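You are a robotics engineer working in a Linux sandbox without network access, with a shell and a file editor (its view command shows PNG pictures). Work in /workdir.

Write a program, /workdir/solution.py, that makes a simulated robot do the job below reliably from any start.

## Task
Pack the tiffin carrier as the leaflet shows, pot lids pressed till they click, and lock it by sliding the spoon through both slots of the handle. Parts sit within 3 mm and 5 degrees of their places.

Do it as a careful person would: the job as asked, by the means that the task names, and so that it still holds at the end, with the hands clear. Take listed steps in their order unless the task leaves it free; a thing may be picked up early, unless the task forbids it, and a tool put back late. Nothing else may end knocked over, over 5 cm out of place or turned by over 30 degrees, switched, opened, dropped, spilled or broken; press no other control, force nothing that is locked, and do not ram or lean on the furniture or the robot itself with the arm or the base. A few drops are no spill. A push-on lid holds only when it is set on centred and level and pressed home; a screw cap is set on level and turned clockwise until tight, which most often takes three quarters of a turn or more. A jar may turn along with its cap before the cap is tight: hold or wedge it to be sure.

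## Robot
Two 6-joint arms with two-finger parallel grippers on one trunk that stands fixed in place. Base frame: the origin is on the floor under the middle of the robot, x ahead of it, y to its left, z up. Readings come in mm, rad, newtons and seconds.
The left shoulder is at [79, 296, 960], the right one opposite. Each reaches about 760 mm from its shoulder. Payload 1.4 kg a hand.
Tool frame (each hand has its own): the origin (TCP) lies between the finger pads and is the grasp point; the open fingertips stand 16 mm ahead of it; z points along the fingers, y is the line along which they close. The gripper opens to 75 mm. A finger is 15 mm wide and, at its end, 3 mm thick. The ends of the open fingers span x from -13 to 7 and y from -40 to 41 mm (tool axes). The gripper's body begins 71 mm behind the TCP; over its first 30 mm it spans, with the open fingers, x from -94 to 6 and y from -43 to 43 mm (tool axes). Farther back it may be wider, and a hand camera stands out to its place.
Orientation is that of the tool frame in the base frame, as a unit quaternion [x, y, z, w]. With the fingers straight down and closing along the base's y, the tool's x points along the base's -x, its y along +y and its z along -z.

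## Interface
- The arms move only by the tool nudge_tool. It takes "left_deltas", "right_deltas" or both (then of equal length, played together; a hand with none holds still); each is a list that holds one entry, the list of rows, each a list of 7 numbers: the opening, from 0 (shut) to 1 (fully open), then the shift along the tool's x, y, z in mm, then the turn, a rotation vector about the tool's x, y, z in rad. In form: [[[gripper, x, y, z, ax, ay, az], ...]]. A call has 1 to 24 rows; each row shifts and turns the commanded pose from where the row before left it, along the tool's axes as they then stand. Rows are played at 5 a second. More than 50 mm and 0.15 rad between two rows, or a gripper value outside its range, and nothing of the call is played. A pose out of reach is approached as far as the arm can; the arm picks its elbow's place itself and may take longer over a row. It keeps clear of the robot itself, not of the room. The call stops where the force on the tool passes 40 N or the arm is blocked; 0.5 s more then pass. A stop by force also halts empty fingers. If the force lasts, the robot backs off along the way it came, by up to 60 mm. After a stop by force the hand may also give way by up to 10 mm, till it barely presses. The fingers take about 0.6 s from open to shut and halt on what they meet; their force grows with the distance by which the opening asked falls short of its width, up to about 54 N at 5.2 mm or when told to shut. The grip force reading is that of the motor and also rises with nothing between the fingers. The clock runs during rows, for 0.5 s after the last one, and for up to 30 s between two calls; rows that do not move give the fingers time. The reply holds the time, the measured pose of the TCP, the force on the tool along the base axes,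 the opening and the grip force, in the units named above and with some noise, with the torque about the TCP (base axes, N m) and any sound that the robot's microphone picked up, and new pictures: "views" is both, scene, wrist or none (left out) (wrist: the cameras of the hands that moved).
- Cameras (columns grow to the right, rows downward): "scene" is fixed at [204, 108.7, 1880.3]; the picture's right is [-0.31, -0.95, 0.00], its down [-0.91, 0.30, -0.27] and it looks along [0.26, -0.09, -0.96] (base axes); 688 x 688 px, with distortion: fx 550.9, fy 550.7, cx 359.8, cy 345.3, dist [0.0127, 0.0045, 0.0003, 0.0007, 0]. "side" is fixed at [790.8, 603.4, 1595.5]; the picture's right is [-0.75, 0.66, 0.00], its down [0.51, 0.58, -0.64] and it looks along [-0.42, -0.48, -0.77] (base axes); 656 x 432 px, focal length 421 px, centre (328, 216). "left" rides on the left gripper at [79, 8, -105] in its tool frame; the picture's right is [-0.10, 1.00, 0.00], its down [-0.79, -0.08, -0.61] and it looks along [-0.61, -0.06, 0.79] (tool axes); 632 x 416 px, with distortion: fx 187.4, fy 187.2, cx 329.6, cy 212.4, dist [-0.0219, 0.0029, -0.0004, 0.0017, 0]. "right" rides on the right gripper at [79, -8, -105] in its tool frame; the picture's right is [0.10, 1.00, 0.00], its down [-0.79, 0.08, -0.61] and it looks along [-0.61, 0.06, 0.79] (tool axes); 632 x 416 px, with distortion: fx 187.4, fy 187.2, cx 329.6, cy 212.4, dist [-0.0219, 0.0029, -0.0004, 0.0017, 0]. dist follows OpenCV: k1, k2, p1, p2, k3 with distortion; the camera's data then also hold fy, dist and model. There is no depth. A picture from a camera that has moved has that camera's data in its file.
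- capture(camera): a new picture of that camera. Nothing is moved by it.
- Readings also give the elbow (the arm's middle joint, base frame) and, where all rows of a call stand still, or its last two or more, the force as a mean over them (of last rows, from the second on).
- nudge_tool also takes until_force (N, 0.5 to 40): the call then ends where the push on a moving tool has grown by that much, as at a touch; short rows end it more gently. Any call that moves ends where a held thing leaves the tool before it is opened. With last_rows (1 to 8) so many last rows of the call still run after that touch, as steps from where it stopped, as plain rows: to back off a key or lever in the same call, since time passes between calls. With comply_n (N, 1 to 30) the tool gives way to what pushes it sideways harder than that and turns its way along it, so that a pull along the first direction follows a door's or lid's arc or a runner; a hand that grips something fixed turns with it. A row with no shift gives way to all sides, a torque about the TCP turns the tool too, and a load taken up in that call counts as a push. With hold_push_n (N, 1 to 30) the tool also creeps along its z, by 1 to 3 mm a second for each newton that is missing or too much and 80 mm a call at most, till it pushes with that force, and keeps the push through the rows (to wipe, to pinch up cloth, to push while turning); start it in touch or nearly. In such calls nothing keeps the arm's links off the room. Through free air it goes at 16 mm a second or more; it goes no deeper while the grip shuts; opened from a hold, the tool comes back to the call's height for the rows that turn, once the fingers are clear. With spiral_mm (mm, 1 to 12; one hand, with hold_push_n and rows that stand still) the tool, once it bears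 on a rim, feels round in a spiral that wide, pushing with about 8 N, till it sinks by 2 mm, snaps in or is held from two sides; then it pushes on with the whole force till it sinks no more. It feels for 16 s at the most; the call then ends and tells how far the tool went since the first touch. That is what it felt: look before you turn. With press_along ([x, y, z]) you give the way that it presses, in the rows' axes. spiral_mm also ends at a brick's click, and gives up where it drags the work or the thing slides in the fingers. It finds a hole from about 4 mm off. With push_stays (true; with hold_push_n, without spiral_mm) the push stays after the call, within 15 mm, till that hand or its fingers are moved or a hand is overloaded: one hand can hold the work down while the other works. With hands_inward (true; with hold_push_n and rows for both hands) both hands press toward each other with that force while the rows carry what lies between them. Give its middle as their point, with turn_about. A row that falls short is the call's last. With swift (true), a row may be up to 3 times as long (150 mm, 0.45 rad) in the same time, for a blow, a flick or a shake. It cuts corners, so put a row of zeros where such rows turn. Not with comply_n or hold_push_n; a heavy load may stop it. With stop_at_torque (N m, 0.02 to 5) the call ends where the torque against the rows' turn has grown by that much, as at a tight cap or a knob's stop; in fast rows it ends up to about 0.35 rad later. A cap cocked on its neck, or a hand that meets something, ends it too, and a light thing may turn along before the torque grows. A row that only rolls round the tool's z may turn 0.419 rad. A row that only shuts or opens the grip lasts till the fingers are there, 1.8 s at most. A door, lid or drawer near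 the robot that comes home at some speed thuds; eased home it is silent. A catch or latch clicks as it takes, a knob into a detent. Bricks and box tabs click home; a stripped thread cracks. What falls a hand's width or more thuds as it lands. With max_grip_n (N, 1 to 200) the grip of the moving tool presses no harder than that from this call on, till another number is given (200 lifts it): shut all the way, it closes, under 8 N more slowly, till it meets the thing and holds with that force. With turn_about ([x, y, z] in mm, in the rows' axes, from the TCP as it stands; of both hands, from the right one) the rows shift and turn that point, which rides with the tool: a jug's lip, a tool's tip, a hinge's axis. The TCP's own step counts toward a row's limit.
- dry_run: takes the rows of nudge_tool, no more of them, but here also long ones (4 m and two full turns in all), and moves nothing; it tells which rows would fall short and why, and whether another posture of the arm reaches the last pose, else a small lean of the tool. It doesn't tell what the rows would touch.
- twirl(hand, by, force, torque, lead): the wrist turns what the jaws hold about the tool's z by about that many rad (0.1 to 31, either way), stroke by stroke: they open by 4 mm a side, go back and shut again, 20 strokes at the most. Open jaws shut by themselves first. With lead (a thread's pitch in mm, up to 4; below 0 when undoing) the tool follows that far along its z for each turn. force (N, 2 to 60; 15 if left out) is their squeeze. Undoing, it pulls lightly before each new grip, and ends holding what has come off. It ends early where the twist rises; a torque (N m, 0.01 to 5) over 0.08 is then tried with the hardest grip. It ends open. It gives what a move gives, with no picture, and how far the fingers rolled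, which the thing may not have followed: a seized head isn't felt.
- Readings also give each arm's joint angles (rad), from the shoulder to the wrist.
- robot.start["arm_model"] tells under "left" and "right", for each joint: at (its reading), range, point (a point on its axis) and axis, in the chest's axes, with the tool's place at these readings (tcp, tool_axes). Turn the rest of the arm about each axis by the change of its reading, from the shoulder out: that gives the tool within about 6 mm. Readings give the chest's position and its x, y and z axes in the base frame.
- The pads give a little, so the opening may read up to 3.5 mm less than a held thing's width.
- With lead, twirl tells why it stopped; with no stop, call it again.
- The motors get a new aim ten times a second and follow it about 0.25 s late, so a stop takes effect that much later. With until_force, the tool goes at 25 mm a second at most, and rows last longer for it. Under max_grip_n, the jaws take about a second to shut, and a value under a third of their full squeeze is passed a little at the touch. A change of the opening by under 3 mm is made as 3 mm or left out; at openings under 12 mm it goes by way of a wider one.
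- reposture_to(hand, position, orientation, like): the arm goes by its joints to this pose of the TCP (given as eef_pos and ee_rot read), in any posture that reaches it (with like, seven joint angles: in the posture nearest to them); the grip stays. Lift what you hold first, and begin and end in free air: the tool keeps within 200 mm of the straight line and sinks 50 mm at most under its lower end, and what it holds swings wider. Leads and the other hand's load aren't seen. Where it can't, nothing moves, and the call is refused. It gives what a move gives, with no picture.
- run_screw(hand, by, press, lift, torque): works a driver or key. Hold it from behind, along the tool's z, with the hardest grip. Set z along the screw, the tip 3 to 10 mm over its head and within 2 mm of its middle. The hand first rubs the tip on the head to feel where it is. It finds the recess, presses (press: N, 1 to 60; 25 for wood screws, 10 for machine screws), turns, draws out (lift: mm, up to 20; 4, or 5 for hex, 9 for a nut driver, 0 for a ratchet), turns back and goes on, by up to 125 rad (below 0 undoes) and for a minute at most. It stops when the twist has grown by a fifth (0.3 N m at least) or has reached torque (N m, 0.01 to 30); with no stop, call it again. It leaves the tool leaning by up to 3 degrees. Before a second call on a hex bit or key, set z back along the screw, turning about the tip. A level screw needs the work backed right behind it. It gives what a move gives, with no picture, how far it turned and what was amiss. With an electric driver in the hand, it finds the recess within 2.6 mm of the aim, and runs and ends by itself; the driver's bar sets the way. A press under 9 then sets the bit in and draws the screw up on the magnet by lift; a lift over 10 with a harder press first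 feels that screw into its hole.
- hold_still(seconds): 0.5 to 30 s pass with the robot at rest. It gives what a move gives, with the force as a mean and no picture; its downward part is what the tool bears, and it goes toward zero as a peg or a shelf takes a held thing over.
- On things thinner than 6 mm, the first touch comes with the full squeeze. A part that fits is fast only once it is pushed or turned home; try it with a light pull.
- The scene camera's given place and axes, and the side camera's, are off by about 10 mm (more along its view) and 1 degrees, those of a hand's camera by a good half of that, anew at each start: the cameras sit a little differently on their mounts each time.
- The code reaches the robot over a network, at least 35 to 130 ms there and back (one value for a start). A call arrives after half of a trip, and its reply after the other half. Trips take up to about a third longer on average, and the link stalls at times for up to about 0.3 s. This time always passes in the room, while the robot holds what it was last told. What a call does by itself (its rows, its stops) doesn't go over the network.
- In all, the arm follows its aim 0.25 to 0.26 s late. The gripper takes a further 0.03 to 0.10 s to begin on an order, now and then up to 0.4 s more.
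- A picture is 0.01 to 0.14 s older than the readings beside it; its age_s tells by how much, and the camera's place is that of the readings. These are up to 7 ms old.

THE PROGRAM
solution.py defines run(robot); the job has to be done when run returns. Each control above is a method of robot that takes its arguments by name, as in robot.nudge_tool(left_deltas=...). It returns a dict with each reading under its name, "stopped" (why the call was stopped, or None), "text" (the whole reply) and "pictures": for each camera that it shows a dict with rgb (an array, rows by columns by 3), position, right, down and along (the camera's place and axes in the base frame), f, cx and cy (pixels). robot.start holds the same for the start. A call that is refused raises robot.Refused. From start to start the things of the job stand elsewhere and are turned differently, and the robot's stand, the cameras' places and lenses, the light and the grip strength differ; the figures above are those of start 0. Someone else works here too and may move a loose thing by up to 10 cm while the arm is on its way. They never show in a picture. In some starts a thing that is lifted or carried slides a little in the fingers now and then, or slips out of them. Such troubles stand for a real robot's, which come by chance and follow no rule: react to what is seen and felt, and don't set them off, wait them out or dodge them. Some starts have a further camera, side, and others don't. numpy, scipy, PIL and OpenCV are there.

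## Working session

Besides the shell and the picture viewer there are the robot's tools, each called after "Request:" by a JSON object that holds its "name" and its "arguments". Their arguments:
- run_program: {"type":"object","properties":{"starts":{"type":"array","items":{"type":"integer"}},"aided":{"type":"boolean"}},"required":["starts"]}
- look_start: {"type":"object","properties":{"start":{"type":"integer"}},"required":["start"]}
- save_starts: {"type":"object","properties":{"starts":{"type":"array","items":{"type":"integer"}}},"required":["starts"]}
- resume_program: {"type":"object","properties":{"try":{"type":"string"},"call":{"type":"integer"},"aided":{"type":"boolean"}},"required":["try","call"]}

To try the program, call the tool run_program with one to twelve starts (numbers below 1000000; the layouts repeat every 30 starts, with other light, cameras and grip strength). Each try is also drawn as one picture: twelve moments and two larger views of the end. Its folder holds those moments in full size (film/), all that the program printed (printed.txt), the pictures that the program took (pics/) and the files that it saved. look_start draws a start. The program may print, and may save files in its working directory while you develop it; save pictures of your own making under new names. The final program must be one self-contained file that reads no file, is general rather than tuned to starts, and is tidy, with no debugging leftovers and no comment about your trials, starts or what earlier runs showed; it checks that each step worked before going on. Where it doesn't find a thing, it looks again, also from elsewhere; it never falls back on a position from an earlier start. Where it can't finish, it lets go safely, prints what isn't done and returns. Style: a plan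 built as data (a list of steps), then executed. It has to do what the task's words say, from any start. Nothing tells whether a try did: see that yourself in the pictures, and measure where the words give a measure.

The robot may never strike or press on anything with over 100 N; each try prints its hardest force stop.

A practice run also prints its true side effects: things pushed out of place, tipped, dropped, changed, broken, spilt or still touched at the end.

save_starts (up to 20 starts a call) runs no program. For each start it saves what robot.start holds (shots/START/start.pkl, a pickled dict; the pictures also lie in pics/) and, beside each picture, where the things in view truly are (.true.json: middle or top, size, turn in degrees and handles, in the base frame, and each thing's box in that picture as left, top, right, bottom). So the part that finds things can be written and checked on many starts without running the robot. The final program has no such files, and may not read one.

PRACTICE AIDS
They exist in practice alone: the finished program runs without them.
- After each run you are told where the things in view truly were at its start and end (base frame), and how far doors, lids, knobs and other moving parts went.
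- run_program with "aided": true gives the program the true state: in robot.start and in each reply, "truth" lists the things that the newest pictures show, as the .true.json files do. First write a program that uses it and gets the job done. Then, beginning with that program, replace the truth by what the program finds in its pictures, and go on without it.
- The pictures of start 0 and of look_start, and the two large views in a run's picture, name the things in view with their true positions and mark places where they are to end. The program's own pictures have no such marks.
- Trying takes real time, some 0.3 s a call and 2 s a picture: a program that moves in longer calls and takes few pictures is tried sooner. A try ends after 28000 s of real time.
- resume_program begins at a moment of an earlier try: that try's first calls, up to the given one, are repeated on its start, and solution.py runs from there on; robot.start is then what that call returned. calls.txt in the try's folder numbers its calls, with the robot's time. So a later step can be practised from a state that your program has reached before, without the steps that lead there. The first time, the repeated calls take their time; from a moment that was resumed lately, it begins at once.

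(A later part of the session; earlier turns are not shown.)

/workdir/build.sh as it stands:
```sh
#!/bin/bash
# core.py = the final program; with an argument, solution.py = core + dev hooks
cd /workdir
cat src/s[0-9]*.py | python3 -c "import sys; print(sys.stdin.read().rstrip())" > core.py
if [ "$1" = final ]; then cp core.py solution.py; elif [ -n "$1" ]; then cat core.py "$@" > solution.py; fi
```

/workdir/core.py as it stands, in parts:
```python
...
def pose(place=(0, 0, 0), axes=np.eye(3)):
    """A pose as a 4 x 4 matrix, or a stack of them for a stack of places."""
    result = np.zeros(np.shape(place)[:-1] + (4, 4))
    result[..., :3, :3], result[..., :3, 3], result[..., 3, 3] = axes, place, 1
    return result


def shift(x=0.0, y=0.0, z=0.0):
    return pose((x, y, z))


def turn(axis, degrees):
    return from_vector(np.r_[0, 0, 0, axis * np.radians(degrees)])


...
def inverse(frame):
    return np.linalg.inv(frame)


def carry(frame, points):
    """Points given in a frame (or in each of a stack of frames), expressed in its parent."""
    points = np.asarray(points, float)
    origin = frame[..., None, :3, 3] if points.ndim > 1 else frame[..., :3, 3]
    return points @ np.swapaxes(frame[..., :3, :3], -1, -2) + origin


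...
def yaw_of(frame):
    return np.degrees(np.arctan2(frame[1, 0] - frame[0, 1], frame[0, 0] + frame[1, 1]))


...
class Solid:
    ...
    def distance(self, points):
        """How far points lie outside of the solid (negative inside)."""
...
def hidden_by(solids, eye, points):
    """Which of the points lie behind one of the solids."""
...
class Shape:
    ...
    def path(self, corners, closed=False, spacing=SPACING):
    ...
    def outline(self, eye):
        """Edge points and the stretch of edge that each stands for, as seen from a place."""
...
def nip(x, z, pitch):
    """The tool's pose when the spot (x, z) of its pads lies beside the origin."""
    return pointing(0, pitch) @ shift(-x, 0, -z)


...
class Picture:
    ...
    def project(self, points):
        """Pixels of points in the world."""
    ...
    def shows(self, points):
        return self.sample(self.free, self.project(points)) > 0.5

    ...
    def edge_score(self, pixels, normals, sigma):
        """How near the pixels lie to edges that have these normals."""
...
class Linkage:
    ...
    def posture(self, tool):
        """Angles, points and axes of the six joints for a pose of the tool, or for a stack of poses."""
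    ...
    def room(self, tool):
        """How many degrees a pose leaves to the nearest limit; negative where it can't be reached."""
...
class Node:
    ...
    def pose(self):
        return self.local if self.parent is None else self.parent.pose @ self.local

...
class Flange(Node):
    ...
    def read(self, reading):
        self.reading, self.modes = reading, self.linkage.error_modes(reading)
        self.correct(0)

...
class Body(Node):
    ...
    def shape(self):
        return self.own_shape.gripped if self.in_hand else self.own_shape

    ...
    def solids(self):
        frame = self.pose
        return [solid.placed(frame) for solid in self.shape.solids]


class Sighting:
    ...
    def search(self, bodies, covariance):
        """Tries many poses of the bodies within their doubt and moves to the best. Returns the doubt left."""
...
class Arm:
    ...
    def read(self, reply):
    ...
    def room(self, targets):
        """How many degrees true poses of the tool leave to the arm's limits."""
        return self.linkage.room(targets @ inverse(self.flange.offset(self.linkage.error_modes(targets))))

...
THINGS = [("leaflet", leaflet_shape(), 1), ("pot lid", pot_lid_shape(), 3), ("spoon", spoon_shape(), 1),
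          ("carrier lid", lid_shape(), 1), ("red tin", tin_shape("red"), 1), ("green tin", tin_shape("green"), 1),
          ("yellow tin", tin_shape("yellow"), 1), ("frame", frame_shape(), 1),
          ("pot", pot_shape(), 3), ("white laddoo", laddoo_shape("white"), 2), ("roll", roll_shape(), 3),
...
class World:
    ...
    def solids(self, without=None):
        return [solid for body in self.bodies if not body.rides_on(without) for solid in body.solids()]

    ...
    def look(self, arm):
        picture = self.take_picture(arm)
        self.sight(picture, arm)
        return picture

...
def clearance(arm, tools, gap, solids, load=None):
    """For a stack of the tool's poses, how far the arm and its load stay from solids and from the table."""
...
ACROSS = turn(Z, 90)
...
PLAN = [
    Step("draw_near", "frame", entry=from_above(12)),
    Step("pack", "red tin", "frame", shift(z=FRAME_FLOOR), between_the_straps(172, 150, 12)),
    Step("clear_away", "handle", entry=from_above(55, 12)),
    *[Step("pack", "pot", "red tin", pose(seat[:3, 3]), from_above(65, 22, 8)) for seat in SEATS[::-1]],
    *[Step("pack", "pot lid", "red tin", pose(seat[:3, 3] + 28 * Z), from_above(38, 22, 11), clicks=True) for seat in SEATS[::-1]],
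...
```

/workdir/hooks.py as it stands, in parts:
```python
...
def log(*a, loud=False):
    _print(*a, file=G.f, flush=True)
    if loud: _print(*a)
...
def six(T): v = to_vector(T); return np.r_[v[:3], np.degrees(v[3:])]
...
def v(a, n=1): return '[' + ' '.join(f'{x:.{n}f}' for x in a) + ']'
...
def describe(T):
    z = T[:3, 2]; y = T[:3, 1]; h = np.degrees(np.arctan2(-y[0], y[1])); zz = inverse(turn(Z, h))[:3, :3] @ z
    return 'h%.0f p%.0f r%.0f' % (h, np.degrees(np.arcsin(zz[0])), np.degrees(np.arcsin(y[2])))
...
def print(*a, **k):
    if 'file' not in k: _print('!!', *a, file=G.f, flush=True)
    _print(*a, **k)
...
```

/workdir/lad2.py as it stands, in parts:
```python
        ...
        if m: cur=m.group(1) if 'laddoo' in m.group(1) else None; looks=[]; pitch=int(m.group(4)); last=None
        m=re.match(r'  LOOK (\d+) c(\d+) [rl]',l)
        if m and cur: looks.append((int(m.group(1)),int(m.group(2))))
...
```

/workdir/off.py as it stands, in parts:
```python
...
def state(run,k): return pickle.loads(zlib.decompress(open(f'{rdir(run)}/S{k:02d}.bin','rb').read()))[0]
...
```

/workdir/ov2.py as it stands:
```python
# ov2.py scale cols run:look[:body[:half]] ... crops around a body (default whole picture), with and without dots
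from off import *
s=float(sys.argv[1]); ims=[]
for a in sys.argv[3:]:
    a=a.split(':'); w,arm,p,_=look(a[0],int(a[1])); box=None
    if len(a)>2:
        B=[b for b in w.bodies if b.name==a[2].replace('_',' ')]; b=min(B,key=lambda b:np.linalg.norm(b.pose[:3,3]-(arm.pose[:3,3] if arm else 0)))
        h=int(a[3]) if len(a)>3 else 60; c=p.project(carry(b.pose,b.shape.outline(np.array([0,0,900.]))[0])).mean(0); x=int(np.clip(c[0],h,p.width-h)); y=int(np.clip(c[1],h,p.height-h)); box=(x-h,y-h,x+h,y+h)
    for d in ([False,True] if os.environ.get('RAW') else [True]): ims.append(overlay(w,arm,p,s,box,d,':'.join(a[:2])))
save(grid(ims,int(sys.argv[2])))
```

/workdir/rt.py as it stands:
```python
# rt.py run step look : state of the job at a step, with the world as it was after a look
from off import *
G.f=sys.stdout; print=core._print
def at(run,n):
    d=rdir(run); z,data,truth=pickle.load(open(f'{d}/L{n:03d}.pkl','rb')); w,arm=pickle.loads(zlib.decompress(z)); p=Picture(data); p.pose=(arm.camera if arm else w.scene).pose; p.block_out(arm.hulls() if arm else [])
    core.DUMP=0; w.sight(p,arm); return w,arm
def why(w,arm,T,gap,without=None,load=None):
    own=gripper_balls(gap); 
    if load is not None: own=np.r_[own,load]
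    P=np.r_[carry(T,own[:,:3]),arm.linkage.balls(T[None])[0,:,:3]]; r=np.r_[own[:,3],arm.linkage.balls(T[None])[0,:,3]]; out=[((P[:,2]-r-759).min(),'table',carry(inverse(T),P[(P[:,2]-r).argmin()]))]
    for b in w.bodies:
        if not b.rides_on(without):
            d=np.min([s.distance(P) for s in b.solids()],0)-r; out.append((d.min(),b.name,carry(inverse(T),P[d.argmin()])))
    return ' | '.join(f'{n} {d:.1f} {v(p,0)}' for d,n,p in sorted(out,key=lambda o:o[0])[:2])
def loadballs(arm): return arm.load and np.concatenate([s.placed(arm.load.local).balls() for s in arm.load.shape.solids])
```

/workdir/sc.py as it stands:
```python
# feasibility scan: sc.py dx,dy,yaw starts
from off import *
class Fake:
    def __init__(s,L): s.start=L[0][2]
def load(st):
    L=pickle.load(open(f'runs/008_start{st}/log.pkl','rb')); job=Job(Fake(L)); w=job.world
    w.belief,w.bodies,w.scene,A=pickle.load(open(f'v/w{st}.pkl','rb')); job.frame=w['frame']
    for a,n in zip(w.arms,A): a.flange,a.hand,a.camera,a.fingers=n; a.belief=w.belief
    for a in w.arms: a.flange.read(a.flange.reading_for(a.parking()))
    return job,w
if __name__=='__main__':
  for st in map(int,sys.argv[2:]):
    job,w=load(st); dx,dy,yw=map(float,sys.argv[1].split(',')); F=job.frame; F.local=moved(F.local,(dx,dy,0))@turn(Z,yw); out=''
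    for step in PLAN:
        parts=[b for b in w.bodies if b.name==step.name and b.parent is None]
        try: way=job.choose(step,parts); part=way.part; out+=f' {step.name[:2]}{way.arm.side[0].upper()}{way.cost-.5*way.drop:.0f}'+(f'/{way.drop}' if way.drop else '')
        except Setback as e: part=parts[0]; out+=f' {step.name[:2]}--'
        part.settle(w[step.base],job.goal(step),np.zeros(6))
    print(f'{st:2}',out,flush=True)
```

```bash
cd /workdir && export OMP_NUM_THREADS=1; python3 lg.py 030_start92 0 1 | cut -c1-250; grep -E "^STEP|FRAME|WAY|REHEARSE|!!" runs/030_start92/log.txt | cut -c1-170 | tail -22
```

```text
STEP 0 frame call 0
c1 l14 [140.6 503.0 1009.7] lag [1.1 1.3 -0.7] 0.4 F [0 2 1] g75.0
c2 r13 [141.6 -502.7 1010.3] lag [0.1 -1.6 -1.3] 0.4 F [-0 1 -1] g75.0
locate all 1
LOOK 1 c3 scene  | pot 135 s0.24 d[-1.6 -1.2 0 0 0 0] | pot 133 s0.22 d[-1.7 0.6 0 0 0 0] | handle 323 s0.18 d[1.8 0.2 0 0 0 0]
c4 l10 [353.6 246.8 1008.7] lag [1.5 0 0] 0.5 F [-3 1 -2] g75.0
LOOK 2 c5 l h[4.4 15.7 -1.1] fg0.61  | handle 294 s0.16 d[1.1 -0.2 0 0 0 0]
c6 l10 [141.4 503.6 1008.3] lag [1.3 1.0 0.4] 0.1 F [1 2 2] g75.0
c7 r4 [291.0 -490.4 1010.9] lag [-0.3 -2.3 -2.5] 0.3 F [-1 2 -1] g75.0
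LOOK 3 c8 r h[15.7 18.0 -4.3] fg0.50
c9 r4 [140.7 -505.6 1007.7] lag [0.9 -0.1 -0.3] 0.2 F [0 -1 0] g75.0
locate ['handle'] 3
LOOK 4 c9 scene
c10 r14 [296.3 -90.8 1009.0] lag [2.9 1.5 -0.9] 0.2 F [0 1 0] g75.0
LOOK 5 c11 r h[4.1 -3.3 0.1] fg0.51
c12 r14 [143.1 -503.6 1005.8] lag [0.2 -0.4 2.4] 0.2 F [-0 2 -1] g75.0
REHEARSE [481.8 -35.0 759.0 0.1 0.3 0.2] 2.8 cpu 106
FRAME [481.8 -35.0 759.0 0.1 0.3 0.2]
STEP 1 red tin call 12
WAY red tin left cost 1.8 drop 0 from [368.6 309.9 759.1] pick h-80 p40 r0 put h-80 p40 r-0 grip [-63.3  -9.7  52.8]
c13 l19 [305.6 301.1 866.8] lag [0.9 -0.3 0.2] 0.5 F [1 1 -1] g75.0
c14 l1 [305.6 300.9 866.6] lag [0.9 -0.1 0.4] 0.4 F [-1 -0 -1] g23.1
LOOK 6 c15 l h[1.1 2.6 -0.1] fg0.52  | red tin 1492 s04 d[-0.1 0 0 0 0 0]
LOOK 7 c15 l h[1.1 2.6 -0.1] fg0.52  | red tin 1463 s05 d[0.1 0 0 0 0 0]
LOOK 8 c15 l h[1.0 3.0 -0.3] fg0.52  | red tin 1503 s0.31 d[-52.2 0.4 -0.9 -0.6 1.0 -9.0]
LOOK 9 c15 l h[0.1 0.2 0.1] fg0.53  | red tin 1507 s0.35 d[-2.1 1.6 0.3 0.2 -0.3 2.8]
LOOK 10 c15 l h[1.1 2.7 -0.2] fg0.52  | red tin 1485 s05 d[0 0.1 0 0 0 0]
LOOK 11 c15 l h[0.1 0.1 0] fg0.53  | red tin 1354 s06 d[0.2 0.2 0 0 0 0]
c16 l3 [281.7 305.4 867.9] lag [-0.5 1.0 -1.2] 0.1 F [1 -1 0] g23.1
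c17 l3 [252.2 309.9 866.5] lag [-0.2 0.8 -0.2] 0.3 F [1 -1 -1] g23.1
LOOK 12 c18 l h[-0.8 0.3 0.7] fg0.54  | red tin 1466 s0.37 d[-0.5 0.3 0.2 0 -0.1 -0.1]
c19 l2 [252.6 310.7 839.8] lag [-1.2 -0.3 -1.0] 0.3 F [0 -1 1] g23.1
c20 l2 [249.5 310.4 812.1] lag [0.2 0 -0.9] 0.4 F [-0 -1 2] g23.1
c21 l2 [249.3 310.3 811.5] lag [0.4 0.1 -0.2] 0.5 F [-0 -1 0] g3.6
c22 l4 [247.8 310.5 865.8] lag [1.4 -0.1 -0.1] 0.4 F [-1 -1 -1] g3.6 T[313 296 841 y-90 t0]
LOOK 13 c23 l h[0.3 0.3 -0.2] fg0.51  | red tin 1254 s0.43 d[0.9 -1.4 1.2 0.3 -1.0 -0.3]
c24 l8 [268.6 223.4 895.5] lag [3.5 -1.2 0.5] 0.9 F [0 1 -1] g3.6 T[333 212 870 y-88 t1]
c25 l8 [294.0 134.2 926.0] lag [3.2 -1.3 1.1] 1.1 F [-2 1 -2] g3.3 T[359 126 901 y-86 t1]
c26 l8 [317.9 45.5 957.1] lag [2.8 -1.5 1.1] 0.8 F [-1 2 -2] g3.3 T[383 38 931 y-85 t1]
c27 l7 [341.0 -42.7 986.8] lag [2.7 -1.9 2.3] 1.1 F [-2 2 -4] g3.3 T[406 -47 960 y-83 t1]
LOOK 14 c28 l h[2.4 1.8 0.4] fg0.53  | red tin 1258 s0.47 d[0.3 -0.3 0.5 -0.2 -0.4 0.3]
c29 l1 [341.6 -41.9 987.0] lag [1.9 -2.1 2.9] 1.1 F [-3 2 -2] g3.3 T[405 -49 962 y-83 t1]
c30 l3 [381.5 -42.5 988.3] lag [1.9 -1.8 1.4] 1.1 F [-2 3 -2] g3.3 T[444 -51 964 y-83 t1]
c31 l3 [420.9 -42.6 985.8] lag [1.9 -1.8 3.2] 1.1 F [-3 1 -3] g3.3 T[483 -51 961 y-84 t0]
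c32 l1 [420.2 -43.0 988.0] lag [2.5 -1.1 2.1] 1.1 F [-4 2 -3] g3.3 T[483 -50 963 y-84 t1]
LOOK 15 c33 l h[0.1 -0.5 -0.3] fg0.55  | red tin 1195 s0.48 d[0.1 0.1 0 0.1 0 -0.1]
c34 l2 [422.7 -42.2 967.7] lag [1.0 -1.3 -0.2] 0.4 F [0 0 0] g3.6 T[486 -52 946 y-85 t2]
c35 l1 [422.9 -42.1 964.6] lag [-0.3 -1.4 1.3] 0.4 F [-3 1 -3] g3.6 T[486 -51 940 y-84 t1]
c36 l1 [421.4 -42.4 964.3] lag [0.1 -1.0 2.1] 0.6 F [1 -2 -1] g3.6 T[485 -50 939 y-84 t1]
LOOK 16 c37 l h[0.5 0.3 0.6] fg0.59  | red tin 1181 s0.46 d[0.7 0.3 1.2 0.9 -0.7 -0.3] | frame 764 s0.40 d[-0.4 -2.3 0 0.1 -0.2 2.7]
c38 l4 [420.3 -44.1 919.7] lag [0.9 -1.0 0.1] 0.6 F [0 1 -0] g3.6 T[485 -50 897 y-83 t1]
c39 l4 [419.5 -45.0 872.4] lag [1.7 -1.6 0.7] 0.6 F [2 -1 -0] g3.6 T[484 -49 848 y-82 t1]
c40 l4 [419.4 -47.8 828.3] lag [2.1 -0.7 -0.9] 0.8 F [2 1 -1] g3.6 T[484 -51 804 y-81 t1]
c41 l1 [419.3 -46.6 824.7] lag [2.7 -1.4 1.7] 0.7 F [4 -1 -2] g3.6 T[483 -50 800 y-80 t1]
c42 l1 [419.9 -46.1 825.8] lag [2.6 -2.3 2.0] 0.8 F [-1 -0 -1] g3.6 T[483 -50 801 y-81 t1]
c43 l1 [419.6 -46.6 826.2] lag [2.9 -2.5 2.4] 0.9 F [-1 1 -2] g3.6 T[483 -50 801 y-81 t1]
LOOK 17 c44 l h[0.1 0.2 0.6] fg0.59  | red tin 968 s0.37 d[-0.2 0.1 -0.4 0 0.2 0.1] | frame 728 s0.31 d[-1.3 -0.8 0 0 0.1 1.2]
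c45 l1 [419.7 -49.6 817.1] lag [2.1 -2.1 0.1] 0.8 F [-1 0 0] g3.6 T[484 -52 793 y-80 t0]
c46 l1 [419.7 -49.3 815.7] lag [1.6 -2.1 0] 0.8 F [0 -0 0] g3.6 T[484 -52 791 y-80 t0]
c47 l1 [421.7 -51.2 816.0] lag [-0.3 -0.2 -0.4] 0.1 F [-1 1 1] g16.5
c48 l3 [423.5 -52.7 845.1] lag [1.3 -0.4 1.0] 0.3 F [1 0 -1] g16.5
LOOK 18 c49 l h[0 -0.5 0.3] fg0.57  | red tin 1288 s0.36 d[0.4 0.1 -0.2 -0.2 -0.6 3.2]
MISFIT red tin [1.2 0.6 2.9] [1.0 -0.4 0.4 -0.4 -0.5 2.9]
FRAME [481.8 -37.2 758.9 0.2 0.3 4.8] | red tin [1.0 -0.4 4.1 -0.4 -0.5 2.9] T[483 -52 791 y-80 t0]
TRUE red tin [-47.0 -347.0 4.0] yaw 10 tilt 0 basetilt 0 est [1.0 -0.4 0.4 -0.4 -0.5 2.9] goal [0 0 3.7]
!! roll: the fingers missed the roll
 WAY roll right cost 8.0 drop 8 from [ 391.7 -426.2  759. ] pick h-90 p25 r-0 put h98 p26 r0 grip [-0.   5.8 23.1]
!! roll: the fingers missed the roll
 WAY roll right cost 8.6 drop 8 from [ 390.5 -425.   759. ] pick h-91 p25 r0 put h98 p26 r0 grip [-0.   5.8 23.1]
!! roll: the fingers missed the roll
 WAY roll right cost 10.0 drop 8 from [ 387.7 -424.8  759. ] pick h-91 p30 r-0 put h98 p31 r0 grip [-0.   4.7 22.8]
!! roll: the fingers missed the roll
  FRAME [482.7 -34.6 758.9 0.0 0.1 7.7] | roll [34.0 1.2 109.1 1.3 0.0 0.4] T[517 -44 878 y98 t1] | roll [-3.5 -0.5 108.9 1.4 0.0 0.6] T[484 -52 878 y98 t1]
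STEP 20 carrier lid call 585 real 4207 cpu 301 {'nud': (440, 2428), 'cap': (145, 362)}
 WAY carrier lid left cost 5.6 drop 0 from [513.  162.6 759.1] pick h-35 p40 r0 put h-47 p39 r1 grip [-6.2  0.  32.8]
!! carrier lid: the left arm was stopped: stopped in row 4 (left hand): the held thing left the tool; the commanded pose is now the measured one
 WAY carrier lid left cost 5.6 drop 0 from [512.1 165.5 759. ] pick h15 p40 r-0 put h-47 p39 r1 grip [-6.2  0.  32.8]
  FRAME [482.7 -34.6 758.7 -0.1 0.1 7.7] | roll [-147.4 -373.9 -0.7 0.1 -0.1 -9.3] T[390 -439 769 y-92 t3] | carrier lid [1.1 -0.2 155.6 1.0 0.7 -54.8] T[485 -50 926 y-54
STEP 21 handle call 624 real 4369 cpu 309 {'nud': (468, 2557), 'cap': (156, 385)}
 WAY handle right cost 2.2 drop 0 from [359.  -34.6 758.9] pick h90 p-0 r-45 put h98 p-0 r-45 grip [-4.2 -2.  74.5]
  FRAME [482.9 -34.4 758.8 -0.0 -0.0 7.9] | carrier lid [1.1 -0.3 155.4 1.0 0.7 -54.8] T[485 -50 926 y-54 t1] | handle [0.1 -0.4 170.4 -0.2 -0.2 -0.2] T[483 -51 968 y-82 
STEP 22 spoon call 651 real 4502 cpu 313 {'nud': (489, 2672), 'cap': (162, 399)}
!! spoon: the spoon is out of reach
!! spoon: the spoon is out of reach
!! spoon: the spoon is out of reach
!! spoon: the spoon is out of reach
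  FRAME [482.9 -34.4 758.8 -0.0 -0.0 7.9] | carrier lid [1.1 -0.3 155.4 1.0 0.7 -54.8] T[485 -50 926 y-54 t1] | handle [0.1 -0.4 170.4 -0.2 -0.2 -0.2] T[483 -51 968 y-82 
```

```bash
cd /workdir && cat off.py; cat src/s4*.py; cat fp.py; cat sc3.py
```

```text
# offline access to the dumps: from off import *
import sys,types,glob,io
core=types.ModuleType('core'); sys.modules['core']=core
exec(open('/workdir/core.py').read()+open('/workdir/hooks.py').read().replace("\nwrap(","\n0 and wrap("),core.__dict__)
from core import *
def grid(ims,cols):
    h=max(i.shape[0] for i in ims);w=max(i.shape[1] for i in ims); M=np.zeros((h*-(-len(ims)//cols),w*cols,3),np.uint8)
    for k,i in enumerate(ims): M[k//cols*h:k//cols*h+i.shape[0],k%cols*w:k%cols*w+i.shape[1]]=i
    return M
def save(im,n='v/m0.png'): cv2.imwrite(n,im[...,::-1])
def rdir(run): return sorted(glob.glob(f'/workdir/runs/{run}*'))[0]
def look(run,n,after=True):
    "world, arm, picture (with rgb), truth of look n"
    d=rdir(run); z,data,truth=pickle.load(open(f'{d}/L{n:03d}.pkl','rb')); w,arm=pickle.loads(zlib.decompress(z))
    p=Picture(data); p.rgb=np.asarray(data['rgb'])[...,:3]; p.pose=(arm.camera if arm else w.scene).pose; p.block_out(arm.hulls() if arm else [])
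    if after:
        C,B,A=pickle.load(open(f'{d}/P{n:03d}.pkl','rb'))
        if arm: arm.hand.local=inverse(arm.flange.pose)@A[0]; arm.camera.local=inverse(A[0])@C; arm.fingers.own_shape=gripper_shape(arm.gap,arm.sign)
        p.pose=C
        for b,(_,T,b.seen,b.support) in zip(w.bodies,B): b.parent=None; b.local=T
    return w,arm,p,truth
def overlay(w,arm,p,s=2,box=None,dots=True,label=''):
    x0,y0,x1,y1=box or (0,0,p.width,p.height)
    im=cv2.resize(np.ascontiguousarray(p.rgb[y0:y1,x0:x1]),None,fx=s,fy=s,interpolation=cv2.INTER_CUBIC)
    if dots:
        class C: pose=p.pose
        S=Sighting(w.belief,p,C,w.bodies,arm and arm.fingers); S.pick_edges()
        for b,(P,_) in S.edges.items():
            for u in (p.project(carry(b.pose,P))-[x0,y0]+.5)*s-.5: cv2.circle(im,(int(u[0]*16),int(u[1]*16)),10 if s<3 else 14,(0,255,0),-1,cv2.LINE_AA,4)
    if arm: im=np.ascontiguousarray(im[::-1,::-1])
    cv2.putText(im,str(label),(3,14),0,.5,(255,255,0)); return im
def state(run,k): return pickle.loads(zlib.decompress(open(f'{rdir(run)}/S{k:02d}.bin','rb').read()))[0]
def ortho(p,T,O,U,V,ru,rv,s=4,label=''):
    u,vv=np.meshgrid(np.arange(ru[0],ru[1],1/s),np.arange(rv[1],rv[0],-1/s))
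    P=carry(T,(np.array(O,float)+u[...,None]*U+vv[...,None]*V).reshape(-1,3)).reshape(u.shape+(3,))
    im=cv2.remap(p.rgb,p.project(P).astype(np.float32),None,cv2.INTER_CUBIC); st=10
    for a in range(-(-ru[0]//st)*st,ru[1],st):
        x=int(round((a-ru[0])*s))
        if a%20==0 or s>4: cv2.putText(im,str(a),(x+2,10),0,.33,(0,255,255))
        for b in range(-(-rv[0]//st)*st,rv[1],st):
            y=int(round((rv[1]-b)*s)); im[max(y-1,0):y+1,max(x-1,0):x+1]=(0,255,0)
    for b in range(-(-rv[0]//st)*st,rv[1],st): cv2.putText(im,str(b),(0,int((rv[1]-b)*s)-2),0,.33,(0,255,255))
    cv2.putText(im,str(label),(25,25),0,.4,(255,255,0)); return im
def square(b): return min(b.pose@HALF_TURNS,key=lambda f:abs(yaw_of(f)))
# ---------------------------------------------------------------- the arms' kinematics

class Linkage:
    """Closed-form kinematics of an arm: a turning base, three links in one plane and a two-axis wrist."""

    PLATE_EDGE = 112, -66
    STIFFNESS = 1000 * np.array([300, 400, 380, 17, 17, 17])

    def __init__(self, model, chest):
        joints = np.linalg.norm(model["axis"], axis=1) > 0.5
        points, axes = np.array(model["point"])[joints] + chest, unit(np.array(model["axis"])[joints])
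        tool = pose(np.array(model["tcp"]) + chest, Rotation.from_matrix(np.array(model["tool_axes"]).T).as_matrix())
        centre = points[5] + axes[5] * ((points[4] - points[5]) @ axes[5])
        self.wrist = carry(inverse(tool), centre)
        self.base = np.r_[points[0, :2], points[1, 2]]
        self.lengths = np.linalg.norm(np.diff([self.base, *points[1:4], centre], axis=0), axis=1)
        angles, _, own_axes = self.posture(tool)
        signs = np.sign(dot(axes, own_axes))
        travel = (np.array(model["range"]) - np.array(model["at"])[:, None])[joints]
        self.limits = np.sort(angles[:, None] + signs[:, None] * travel, axis=1)

    def posture(self, tool):
        """Angles, points and axes of the six joints for a pose of the tool, or for a stack of poses."""
        offset, upper, fore, last = self.lengths
        centre, x, z = carry(tool, self.wrist), tool[..., :3, 0], tool[..., :3, 2]
        out = unit((centre - self.base) * [1, 1, 0])
        side = np.cross(Z, out)
        link = unit(z - side * dot(z, side)[..., None])
        bend_axis = np.cross(link, side)
        shoulder, wrist = self.base + offset * out, centre - last * link
        reach, rise = dot(wrist - shoulder, out), (wrist - shoulder)[..., 2]
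        span = np.hypot(reach, rise)
        first = np.arctan2(rise, reach) + np.arccos(np.clip((upper ** 2 + span ** 2 - fore ** 2) / (2 * upper * span), -1, 1))
        second = np.arctan2(rise - upper * np.sin(first), reach - upper * np.cos(first))
        third = np.arctan2(dot(link, out), -link[..., 2]) - np.pi / 2
        elbow = shoulder + upper * (np.cos(first)[..., None] * out + np.sin(first)[..., None] * Z)
        angles = [np.arctan2(out[..., 1], out[..., 0]), -first, first - second, second - third,
                  np.arcsin(np.clip(dot(z, side), -1, 1)), np.arctan2(dot(np.cross(x, bend_axis), z), -dot(x, bend_axis))]
        return (np.stack(angles, -1), np.stack([self.base + 0 * out, shoulder, elbow, wrist, centre, centre], -2),
                np.stack([Z + 0 * out, side, side, side, bend_axis, z], -2))

    def room(self, tool):
        """How many degrees a pose leaves to the nearest limit; negative where it can't be reached."""
        angles, points, _ = self.posture(tool)
        spare = np.degrees(np.minimum(angles - self.limits[:, 0], self.limits[:, 1] - angles))
        span = np.linalg.norm(points[..., 3, :] - points[..., 1, :], axis=-1)
        stretch = (self.lengths[1] + self.lengths[2] - span - 4) / 2
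        fold = (np.linalg.norm((points[..., 3, :] - self.base)[..., :2], axis=-1) - 130) / 2
        return np.min([spare[..., [0, 1, 3, 5]].min(-1), spare[..., 4] - 12, stretch, fold, self.off_mount(tool) / 2], axis=0)

    def off_mount(self, tool):
        """How far the gripper stays from the plate that carries the arms, and from the arm's own shoulder."""
        places = carry(tool, EXTREMITIES[:, :3]) - self.base
        beyond = places[..., ::2] - self.PLATE_EDGE
        plate = np.linalg.norm(np.maximum(beyond, 0), axis=-1) + np.minimum(beyond.max(-1), 0)
        return (np.minimum(plate, np.linalg.norm(places[..., :2], axis=-1) - 62) - EXTREMITIES[:, 3]).min(-1)

    def balls(self, tools):
        """Points with radii that cover the wrist's motors and the forearm, for a stack of poses."""
        _, points, axes = self.posture(tools)
        elbow, wrist, centre = points[:, 2], points[:, 3], points[:, 4]
        balls = [(centre + along * axes[:, 4], 40) for along in (0, 20, 40, 60)] + [(wrist, 48)]
        balls += [(wrist + part * (elbow - wrist), 40) for part in (0.15, 0.3, 0.45, 0.6)]
        return np.stack([np.c_[place, np.full(len(place), radius)] for place, radius in balls], 1)

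    def exerting(self, tool, force):
        """The command under which the soft joints make the tool, held fast at its pose, exert a force."""
        _, points, axes = self.posture(tool)
        bends = axes * (dot(axes, np.cross(tool[:3, 3] - points, force)) / self.STIFFNESS)[:, None]
        for point, bend in zip(points[::-1], bends[::-1]):
            tool = pose(point) @ from_vector(np.r_[0, 0, 0, bend]) @ pose(-point) @ tool
        return tool

    # How far the arm may differ from its readings: base shift and tilt, joint zeros, sag, link lengths.
    ERROR_SIZES = np.r_[20, 20, 8, 0.003, 0.003, 0.025, 0.015, 0.02, 0.04, 0.03, 0.03, 0.012, 0.012, 0.04, 0.04, 2, 2]

    def error_modes(self, tool):
        """What each kind of error does to the wrist's centre, as small motions in the tool's axes."""
        _, points, axes = self.posture(tool)
        weight = carry(tool, self.wrist + 60 * Z)[..., None, :]
        sags = axes * dot(axes, np.cross(weight - points, -Z))[..., None] / 300
        none, links = 0 * axes, unit(np.diff(points[..., 1:4, :], axis=-2))
        turns = np.concatenate([none[..., :3, :], none[..., :2, :] + [X, Y], axes, sags[..., 1:5, :], 0 * links], -2)
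        shifts = np.cross(turns, points[..., 5:, :] - points[..., [0] * 5 + [0, 1, 2, 3, 4, 5, 1, 2, 3, 4, 0, 0], :])
        shifts[..., :3, :], shifts[..., -2:, :] = np.eye(3), links
        return np.swapaxes(np.concatenate([shifts @ tool[..., :3, :3], turns @ tool[..., :3, :3]], -1), -1, -2)


# frame places: per-step costs. fp.py run:step|layout "ang,yaw ang,yaw.."
from sc3 import *
def costs(job,place):
    w=job.world; out=[]; ch=Job.choose
    def c(j,step,whim=0,reserve=0):
        try: way=ch(j,step,0,reserve)
        except Setback: out.append(f'{step.name[:2]}--'); raise
        out.append(f'{step.name[:2]}{way.arm.side[0].upper()}{way.cost:.0f}'+(f'/{way.drop}' if way.drop else '')); return way
    Job.choose=c; t=job.rehearse(PLAN[0],place); Job.choose=ch
    return f'{t:5.1f} '+' '.join(out)
for a in sys.argv[2:]:
    if ':' in a: job=state(*(a.split(':')[0],int(a.split(':')[1]))); home=job.frame_home
    else: job,w=load(int(a)); home=job.frame.pose; job.homes={}
    home=min(home@HALF_TURNS,key=lambda f:abs(yaw_of(f))); print(a,v(home[:2,3],0))
    for c in sys.argv[1].split():
        ang,yaw,*far=map(float,c.split(',')); off=np.maximum((far or [41])[0]*turn(Z,ang)[:3,0],(-35,-99,0))
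        print(f' {c:10}',costs(job,moved(home,off)@turn(Z,yaw)),flush=True)
# offline: rehearsal and dry plan with routes on saved worlds
from sc import *
import time
G.f=sys.stdout; print=core._print
def detail(job,step,way):
    H=HANDLING[step.name]; a=way.arm; T=way.origin@way.grip; P=moved(job.goal(step)@way.put_turn@way.grip,way.drop*Z); w=job.world
    c=lambda T,g,wo:clearance(a,T[None],g,w.solids(wo))[0]
    return f'{step.name[:7]} {a.side[0]} c{way.cost:.0f} d{way.drop} {describe(T)} r{a.room(T[None])[0]:.0f} c{c(T,H.width+H.spare,None):.0f} > {describe(P)} r{a.room(P[None])[0]:.0f} c{c(P,H.width+H.release,way.part):.1f}'
def jump(arm,T): arm.flange.read(arm.flange.reading_for(T))
def trav(w,arm,T):
    try: r=route(arm,T,w.solids(arm.load)); s=str([round(float(c)) for _,c in r])
    except Setback as e: s='NOWAY'
    jump(arm,T); return s
def move(job,step,whim):
    w=job.world; job.way=way=job.choose(step); arm,part=way.arm,way.part; H=HANDLING[step.name]; txt=detail(job,step,way)
    for a in w.arms:
        if a is not arm: txt+=' park'*(trav(w,a,a.parking())=='NOWAY')
    part.local=job.homes[part]=way.origin; T=part.pose@way.grip; r1=trav(w,arm,drawn_back(T,55)); jump(arm,T); part.settle(arm.hand,part.pose,np.zeros(6)); arm.load=part; arm.gap=H.width; jump(arm,moved(T,H.lift*Z))
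    r2=trav(w,arm,job.holding_at(way,step,step.entry[0])); P=job.holding_at(way,step,(0,0,0))
    part.settle(step.base and w[step.base],job.goal(step)@way.put_turn,np.zeros(6)); arm.load=None; arm.gap=H.width+H.release; jump(arm,drawn_back(P,30))
    if VERB or way.cost-.5*way.drop>14 or 'NOWAY' in r1+r2 or 'park' in txt or step.base is None: print('  ',txt,r1,r2)
Job.move=move; VERB=os.environ.get('V')
if __name__=="__main__":
  for st in map(int,sys.argv[1:]):
    job,w=load(st); job.frame_home=job.frame.pose; job.homes={}; print('START',st,v(job.frame.pose[:2,3],0))
    for step in PLAN:
        try: getattr(job,step.action)(step,0)
        except Setback as e: print('  ',e); p=job.candidates(step)[0]; p.settle(w[step.base],job.goal(step),np.zeros(6)); job.packed.append(p)
```

```bash
cd /workdir && export OMP_NUM_THREADS=1; ./build.sh; cat > sp.py <<'E'
from rt import *
job=state(sys.argv[1],22); w=job.world; step=PLAN[22]; arm=w.arms[1]; part=w['spoon']; F0=job.frame.local.copy()
print(v(six(job.frame.pose)), v(six(part.pose)))
for yaw in (0,-8,4):
  job.frame.local=F0@turn(Z,yaw)
  goal=job.goal(step); print('yaw',yaw_of(goal))
  for pitch in (-10,0,10,20,30,40,50):
    g=shift(0,-88.2,2.5)@ACROSS@nip(-2,6,pitch); row=''
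    T=part.pose@g
    row+=f' pick room {arm.room(T[None])[0]:.0f} clear {clearance(arm,T[None],46,w.solids())[0]:.1f} |'
    for y in (200,100,0):
        T=goal@shift(0,-y,0)@g; ang=np.degrees(arm.linkage.posture(T)[0]); lim=np.degrees(arm.linkage.limits); sp=np.minimum(ang-lim[:,0],lim[:,1]-ang)
        row+=f' y{y} room {arm.room(T[None])[0]:.0f} j{sp.argmin()} {sp.min():.0f} cl {clearance(arm,T[None],44,w.solids(part))[0]:.1f}'
    print(pitch,row, why(w,arm,T,44,part))
E
python3 sp.py 030_start92
```

```text
[482.9 -34.4 758.8 -0.0 -0.0 7.9] [273.9 -56.5 775.1 -0.0 0.1 -0.1]
yaw 7.8877914014334705
-10  pick room 25 clear 7.0 | y200 room 10 j3 5 cl 30.0 y100 room 7 j3 1 cl 24.3 y0 room -4 j3 -17 cl -13.6 handle -13.6 [-83 7 -75] | frame 9.2 [-30 26 -16]
0  pick room 25 clear 7.0 | y200 room 5 j3 1 cl 30.0 y100 room 6 j3 1 cl 30.0 y0 room 2 j3 -7 cl 0.2 handle 0.2 [-70 7 -75] | frame 11.4 [-30 -26 -16]
10  pick room 25 clear 7.0 | y200 room -1 j3 -5 cl 30.0 y100 room 5 j3 1 cl 30.0 y0 room 6 j3 -0 cl 5.1 handle 5.1 [-34 26 -20] | frame 15.0 [-27 -26 -12]
20  pick room 25 clear 7.0 | y200 room -10 j3 -14 cl 30.0 y100 room 3 j3 -0 cl 30.0 y0 room 8 j3 4 cl 9.4 handle 9.4 [-30 26 -16] | frame 18.9 [-30 -26 -16]
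30  pick room 25 clear 7.0 | y200 room -23 j3 -24 cl 30.0 y100 room -0 j3 -3 cl 30.0 y0 room 10 j3 7 cl 14.4 handle 14.4 [-30 26 -16] | frame 22.5 [-21 -25 -4]
40  pick room 25 clear 7.0 | y200 room -28 j3 -29 cl 30.0 y100 room -5 j3 -7 cl 30.0 y0 room 11 j3 9 cl 19.4 handle 19.4 [-27 26 -12] | frame 25.4 [-18 -25 0]
50  pick room 25 clear -7.6 | y200 room -34 j3 -35 cl 30.0 y100 room -13 j3 -15 cl 30.0 y0 room 10 j3 9 cl 21.0 handle 21.0 [-2 23 16] | frame 26.8 [-2 -23 16]
yaw -0.1122085985665313
-10  pick room 25 clear 7.0 | y200 room 14 j3 10 cl 30.0 y100 room 9 j3 4 cl 24.3 y0 room -4 j3 -18 cl -13.6 handle -13.6 [-83 7 -75] | frame 9.2 [-30 26 -16]
0  pick room 25 clear 7.0 | y200 room 12 j3 9 cl 30.0 y100 room 11 j3 7 cl 30.0 y0 room 4 j3 -3 cl 0.2 handle 0.2 [-70 7 -75] | frame 11.4 [-30 26 -16]
10  pick room 25 clear 7.0 | y200 room 10 j3 7 cl 30.0 y100 room 12 j3 9 cl 30.0 y0 room 11 j3 6 cl 5.1 handle 5.1 [-34 26 -20] | frame 15.0 [-27 -26 -12]
20  pick room 25 clear 7.0 | y200 room 6 j3 4 cl 30.0 y100 room 13 j3 10 cl 30.0 y0 room 16 j3 12 cl 9.4 handle 9.4 [-30 26 -16] | frame 18.9 [-30 -26 -16]
30  pick room 25 clear 7.0 | y200 room 1 j3 -0 cl 30.0 y100 room 12 j3 11 cl 30.0 y0 room 20 j3 17 cl 14.4 handle 14.4 [-30 26 -16] | frame 22.5 [-21 -25 -4]
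40  pick room 25 clear 7.0 | y200 room -6 j3 -6 cl 30.0 y100 room 11 j3 10 cl 30.0 y0 room 24 j3 22 cl 19.4 handle 19.4 [-27 26 -12] | frame 25.4 [-18 -25 0]
50  pick room 25 clear -7.6 | y200 room -15 j3 -15 cl 30.0 y100 room 7 j3 7 cl 30.0 y0 room 25 j3 26 cl 21.0 handle 21.0 [-2 23 16] | frame 26.8 [-2 -23 16]
yaw 11.887791401433471
-10  pick room 25 clear 7.0 | y200 room 7 j3 1 cl 30.0 y100 room 5 j3 -1 cl 24.3 y0 room -4 j3 -16 cl -13.6 handle -13.6 [-83 7 -75] | frame 9.2 [-30 -26 -16]
0  pick room 25 clear 7.0 | y200 room -1 j3 -7 cl 30.0 y100 room 3 j3 -2 cl 30.0 y0 room 0 j3 -11 cl 0.2 handle 0.2 [-70 7 -75] | frame 11.4 [-30 26 -16]
10  pick room 25 clear 7.0 | y200 room -16 j3 -17 cl 30.0 y100 room 1 j3 -5 cl 30.0 y0 room 3 j3 -5 cl 5.1 handle 5.1 [-34 26 -20] | frame 15.0 [-27 -26 -12]
20  pick room 25 clear 7.0 | y200 room -19 j3 -20 cl 30.0 y100 room -4 j3 -9 cl 30.0 y0 room 4 j3 -1 cl 9.4 handle 9.4 [-30 26 -16] | frame 18.9 [-30 -26 -16]
30  pick room 25 clear 7.0 | y200 room -23 j3 -24 cl 30.0 y100 room -10 j3 -17 cl 30.0 y0 room 4 j3 0 cl 14.4 handle 14.4 [-30 26 -16] | frame 22.5 [-21 -25 -4]
40  pick room 25 clear 7.0 | y200 room -29 j3 -29 cl 30.0 y100 room -23 j3 -23 cl 30.0 y0 room 3 j3 0 cl 19.4 handle 19.4 [-27 26 -12] | frame 25.4 [-18 -25 0]
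50  pick room 25 clear -7.6 | y200 room -35 j3 -36 cl 30.0 y100 room -28 j3 -28 cl 30.0 y0 room 0 j3 -2 cl 21.0 handle 21.0 [-2 23 16] | frame 26.8 [-2 -23 16]
```

```bash
cd /workdir && export OMP_NUM_THREADS=1; cat > hd.py <<'E'
from rt import *
import re
def curve(body,picture,angs):
    def fit(frame):
        eye = carry(inverse(frame), picture.pose[:3, 3])
        points, spans = body.shape.outline(eye)
        shown = picture.shows(carry(frame, points)) & ~hidden_by(body.shape.solids, eye, points)
        shown[:body.shape.plain]=False; shown[len(body.shape.points):]=False
        pixels, ahead = (picture.project(carry(frame, p[shown])) for p in (points, points + spans))
        tangents = ahead - pixels
        return picture.edge_score(pixels, tangents[:, ::-1] * [1, -1], 1) @ np.minimum(np.linalg.norm(tangents, axis=1), 4)
    return np.array([fit(body.pose@turn(Z,a)) for a in angs])
angs=np.arange(-20,20.1,1)
for d in sorted(glob.glob('runs/030_*')+glob.glob('runs/029_*')):
    run=d.split('/')[1]; L=open(d+'/log.txt').read()
    for k,name in ((1,'red tin'),(10,'green tin'),(16,'yellow tin')):
        m=re.search(r'STEP %d .*?(?=STEP|\Z)'%k,L,re.S)
        if not m: continue
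        t=m.group(0); g=re.search(r' g[2-4]\.\d/',t)
        if not g: continue
        ns=re.findall(r'LOOK (\d+)',t[:g.start()]); n2=re.findall(r'LOOK (\d+)',t[g.start():])
        out=''
        for n in (int(ns[-1]),int(n2[0])):
            if not os.path.exists(f'{d}/L{n:03d}.pkl'): continue
            w,arm,p,truth=look(run,n); c=curve(w[name],p,angs); far=np.abs(angs-angs[c.argmax()])>2.5
            out+=f' L{n} best {angs[c.argmax()]:+.0f} {c.max():.0f} at0 {c[20]:.0f} next {c[far].max():.0f} |'
        print(run,name,out)
E
python3 hd.py; for r in runs/029_* runs/030_*; do echo $r $(grep FRAME $r/log.txt | sed -n '1p;2p;$p' | sed 's/|.*//; s/FRAME//' | awk '{print $1,$2,$6}'); done
```

```text
029_start55 red tin  L9 best +0 110 at0 110 next 45 | L10 best +0 48 at0 48 next 41 |
029_start55 green tin  L74 best +0 37 at0 37 next 4 | L75 best -3 103 at0 72 next 72 |
029_start55 yellow tin  L111 best +0 196 at0 196 next 37 | L112 best +0 206 at0 206 next 50 |
029_start60 red tin  L10 best +0 142 at0 142 next 44 | L11 best +1 78 at0 68 next 28 |
029_start60 green tin  L70 best +0 172 at0 172 next 32 | L71 best +0 210 at0 210 next 21 |
029_start61 red tin  L18 best +0 95 at0 95 next 47 | L19 best -3 35 at0 28 next 33 |
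029_start61 green tin  L136 best -11 3 at0 0 next 1 | L137 best -2 47 at0 37 next 33 |
029_start63 red tin  L12 best +0 127 at0 127 next 66 | L13 best -11 28 at0 24 next 26 |
029_start63 green tin  L74 best +0 127 at0 127 next 13 | L75 best -1 81 at0 73 next 31 |
029_start63 yellow tin  L112 best +0 112 at0 112 next 13 | L113 best -2 60 at0 45 next 27 |
029_start65 red tin  L12 best +0 118 at0 118 next 43 | L13 best -1 32 at0 24 next 27 |
029_start65 green tin  L62 best +2 76 at0 39 next 24 | L63 best +0 184 at0 184 next 33 |
029_start65 yellow tin  L107 best -2 104 at0 68 next 20 | L108 best +0 213 at0 213 next 37 |
029_start68 red tin  L6 best +0 264 at0 264 next 68 | L7 best +0 219 at0 219 next 26 |
029_start68 green tin  L61 best +0 60 at0 60 next 10 | L62 best +0 131 at0 131 next 15 |
029_start68 yellow tin  L125 best +0 81 at0 81 next 16 | L126 best -1 49 at0 43 next 8 |
029_start73 red tin  L11 best +0 108 at0 108 next 37 | L12 best +4 59 at0 30 next 39 |
029_start73 green tin  L74 best -20 10 at0 1 next 2 | L75 best -20 0 at0 0 next 0 |
029_start73 yellow tin  L109 best +0 208 at0 208 next 43 | L110 best +0 240 at0 240 next 55 |
029_start78 red tin  L8 best +0 324 at0 324 next 128 | L9 best +0 256 at0 256 next 72 |
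029_start78 green tin  L65 best +0 180 at0 180 next 32 | L66 best +0 196 at0 196 next 30 |
029_start78 yellow tin  L106 best +0 204 at0 204 next 43 | L107 best +0 235 at0 235 next 36 |
029_start82 red tin  L6 best +0 146 at0 146 next 76 | L7 best +0 128 at0 128 next 31 |
029_start82 green tin  L57 best +0 62 at0 62 next 18 | L58 best +0 146 at0 146 next 12 |
029_start82 yellow tin  L93 best +0 171 at0 171 next 33 | L94 best +0 216 at0 216 next 20 |
029_start89 red tin  L9 best +0 121 at0 121 next 46 | L10 best +4 83 at0 81 next 82 |
029_start89 green tin  L66 best +0 131 at0 131 next 13 | L67 best +0 99 at0 99 next 18 |
029_start89 yellow tin  L105 best +0 200 at0 200 next 31 | L106 best +0 123 at0 123 next 71 |
030_start103 red tin  L15 best +0 108 at0 108 next 56 | L16 best +2 97 at0 88 next 86 |
030_start103 green tin  L79 best +0 152 at0 152 next 9 | L80 best +0 119 at0 119 next 116 |
030_start103 yellow tin  L121 best +0 174 at0 174 next 27 | L122 best +0 226 at0 226 next 58 |
030_start63 red tin  L16 best +0 132 at0 132 next 56 | L17 best +1 70 at0 69 next 37 |
030_start63 green tin  L89 best +0 125 at0 125 next 12 | L90 best +0 98 at0 98 next 20 |
030_start63 yellow tin  L131 best +0 120 at0 120 next 26 | L132 best -1 58 at0 48 next 32 |
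030_start90 red tin  L20 best +0 284 at0 284 next 60 | L21 best +0 172 at0 172 next 41 |
030_start90 green tin  L94 best +0 154 at0 154 next 26 | L95 best +0 174 at0 174 next 33 |
030_start90 yellow tin  L136 best +0 128 at0 128 next 32 | L137 best +0 78 at0 78 next 13 |
030_start92 red tin  L12 best -1 47 at0 44 next 42 | L13 best +7 212 at0 2 next 78 |
030_start92 green tin  L60 best +2 22 at0 5 next 11 | L61 best +0 196 at0 196 next 30 |
030_start92 yellow tin  L115 best +0 198 at0 198 next 37 | L116 best +0 188 at0 188 next 42 |
030_start93 red tin  L13 best +0 152 at0 152 next 55 | L14 best +1 77 at0 65 next 29 |
030_start93 green tin  L83 best +0 75 at0 75 next 13 | L84 best +0 87 at0 87 next 12 |
030_start93 yellow tin  L130 best +0 138 at0 138 next 39 | L131 best +0 70 at0 70 next 34 |
030_start95 red tin  L17 best +0 162 at0 162 next 63 | L18 best +0 140 at0 140 next 35 |
030_start95 green tin  L71 best +0 112 at0 112 next 9 | L72 best +0 117 at0 117 next 18 |
030_start95 yellow tin  L114 best +0 190 at0 190 next 36 | L115 best +0 145 at0 145 next 38 |
030_start98 red tin  L12 best +0 162 at0 162 next 57 | L13 best +1 74 at0 71 next 26 |
030_start98 green tin  L80 best +0 188 at0 188 next 32 | L81 best +0 204 at0 204 next 34 |
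030_start98 yellow tin  L129 best +0 161 at0 161 next 32 | L130 best +0 107 at0 107 next 21 |
runs/029_start55 [553.7 -42.1 162.6] [556.6 -42.9 166.1] [551.9 -37.7 165.5]
runs/029_start60 [488.8 77.9 -17.6] [480.8 80.3 -17.0] [778.9 287.9 -30.7]
runs/029_start61 [532.9 -44.9 166.0] [530.2 -45.1 164.1] [515.3 -48.5 169.0]
runs/029_start63 [545.4 28.9 -15.3] [544.8 29.4 -12.6] [544.3 30.4 -11.6]
runs/029_start65 [475.3 -16.4 164.8] [473.7 -16.9 165.6] [476.3 -8.1 167.3]
runs/029_start68 [534.4 69.0 -0.3] [535.3 68.8 -0.3] [512.8 21.8 26.7]
runs/029_start73 [546.9 -71.9 163.3] [544.7 -71.9 166.5] [545.6 -67.2 164.0]
runs/029_start78 [475.7 -58.7 164.3] [476.7 -58.4 164.5] [476.1 -44.7 156.8]
runs/029_start82 [496.4 48.3 -0.1] [495.8 47.8 0.3] [496.2 47.9 -1.9]
runs/029_start89 [542.0 -11.0 164.3] [537.2 -8.0 163.1] [539.4 -9.2 164.0]
runs/030_start103 [553.7 -96.0 164.7] [551.2 -96.7 162.3] [554.7 -100.6 158.1]
runs/030_start112
runs/030_start61
runs/030_start63 [544.0 29.9 -15.6] [544.8 31.7 -15.0] [544.1 31.8 -15.2]
runs/030_start90 [500.4 62.0 -14.9] [499.2 61.5 -14.6] [497.2 61.5 -14.9]
runs/030_start91
runs/030_start92 [481.8 -35.0 0.2] [481.8 -37.2 4.8] [482.9 -34.4 7.9]
runs/030_start93 [571.8 23.2 -15.3] [571.4 23.0 -14.5] [572.6 19.1 -14.9]
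runs/030_start94
runs/030_start95 [498.0 -80.4 164.1] [496.3 -79.8 161.9] [498.2 -70.6 162.0]
runs/030_start98 [509.1 27.1 -15.8] [510.6 25.3 -16.3] [510.2 26.0 -16.0]
runs/030_start99
```

```bash
cd /workdir && export OMP_NUM_THREADS=1; cat > t1.py <<'E'
from rt import *
w,arm=at('030_start103',106); job=state('030_start103',13); part=arm.load
print(v(arm.pose[:3,3]), describe(arm.pose), v(six(w['frame'].pose)), v(six(inverse(w['frame'].pose)@w['green tin'].pose)))
for pos in ([536.7,-124.4,881.1],[537.9,-122.8,868.6],[537.9,-123.2,866.7],[536.7,-123.7,866.8]):
    T=pose(pos,arm.pose[:3,:3])
    for gap in 37,41: print(pos,gap,why(w,arm,T,gap,part))
print('laddoo', [ (b.name, round(float(np.min([s.distance(carry(T@part.local,[[0,0,17.3]]))-18.6 for s in b.solids()])),1)) for b in w.bodies if b.name in('divider','green tin','frame')])
E
python3 t1.py; RAW=1 python3 ov2.py 2 2 030_start103:106 030_start103:107
```

```text
[536.4 -124.0 880.9] h-38 p45 r-6 [551.2 -96.6 759.5 0.2 0.1 162.7] [-0.6 0.4 54.7 0.0 -1.6 179.4]
[536.7, -124.4, 881.1] 37 green tin 6.0 [-1 -20 16] | divider 8.0 [6 20 16]
[536.7, -124.4, 881.1] 41 green tin 4.2 [-1 -22 16] | divider 6.6 [6 22 16]
[537.9, -122.8, 868.6] 37 divider 0.6 [-2 20 16] | frame 3.7 [-70 -35 -75]
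[537.9, -122.8, 868.6] 41 divider -1.2 [-2 22 16] | frame 3.7 [-70 -35 -75]
[537.9, -123.2, 866.7] 37 divider 0.8 [-2 20 16] | frame 2.0 [-91 -43 -64]
[537.9, -123.2, 866.7] 41 divider -1.0 [-2 22 16] | frame 2.0 [-91 -43 -64]
[536.7, -123.7, 866.8] 37 frame 1.8 [-83 -35 -75] | divider 2.1 [-2 20 16]
[536.7, -123.7, 866.8] 41 divider 0.3 [-2 22 16] | frame 1.8 [-83 -35 -75]
laddoo [('green tin', 9.9), ('frame', 15.2), ('divider', 4.3)]
```

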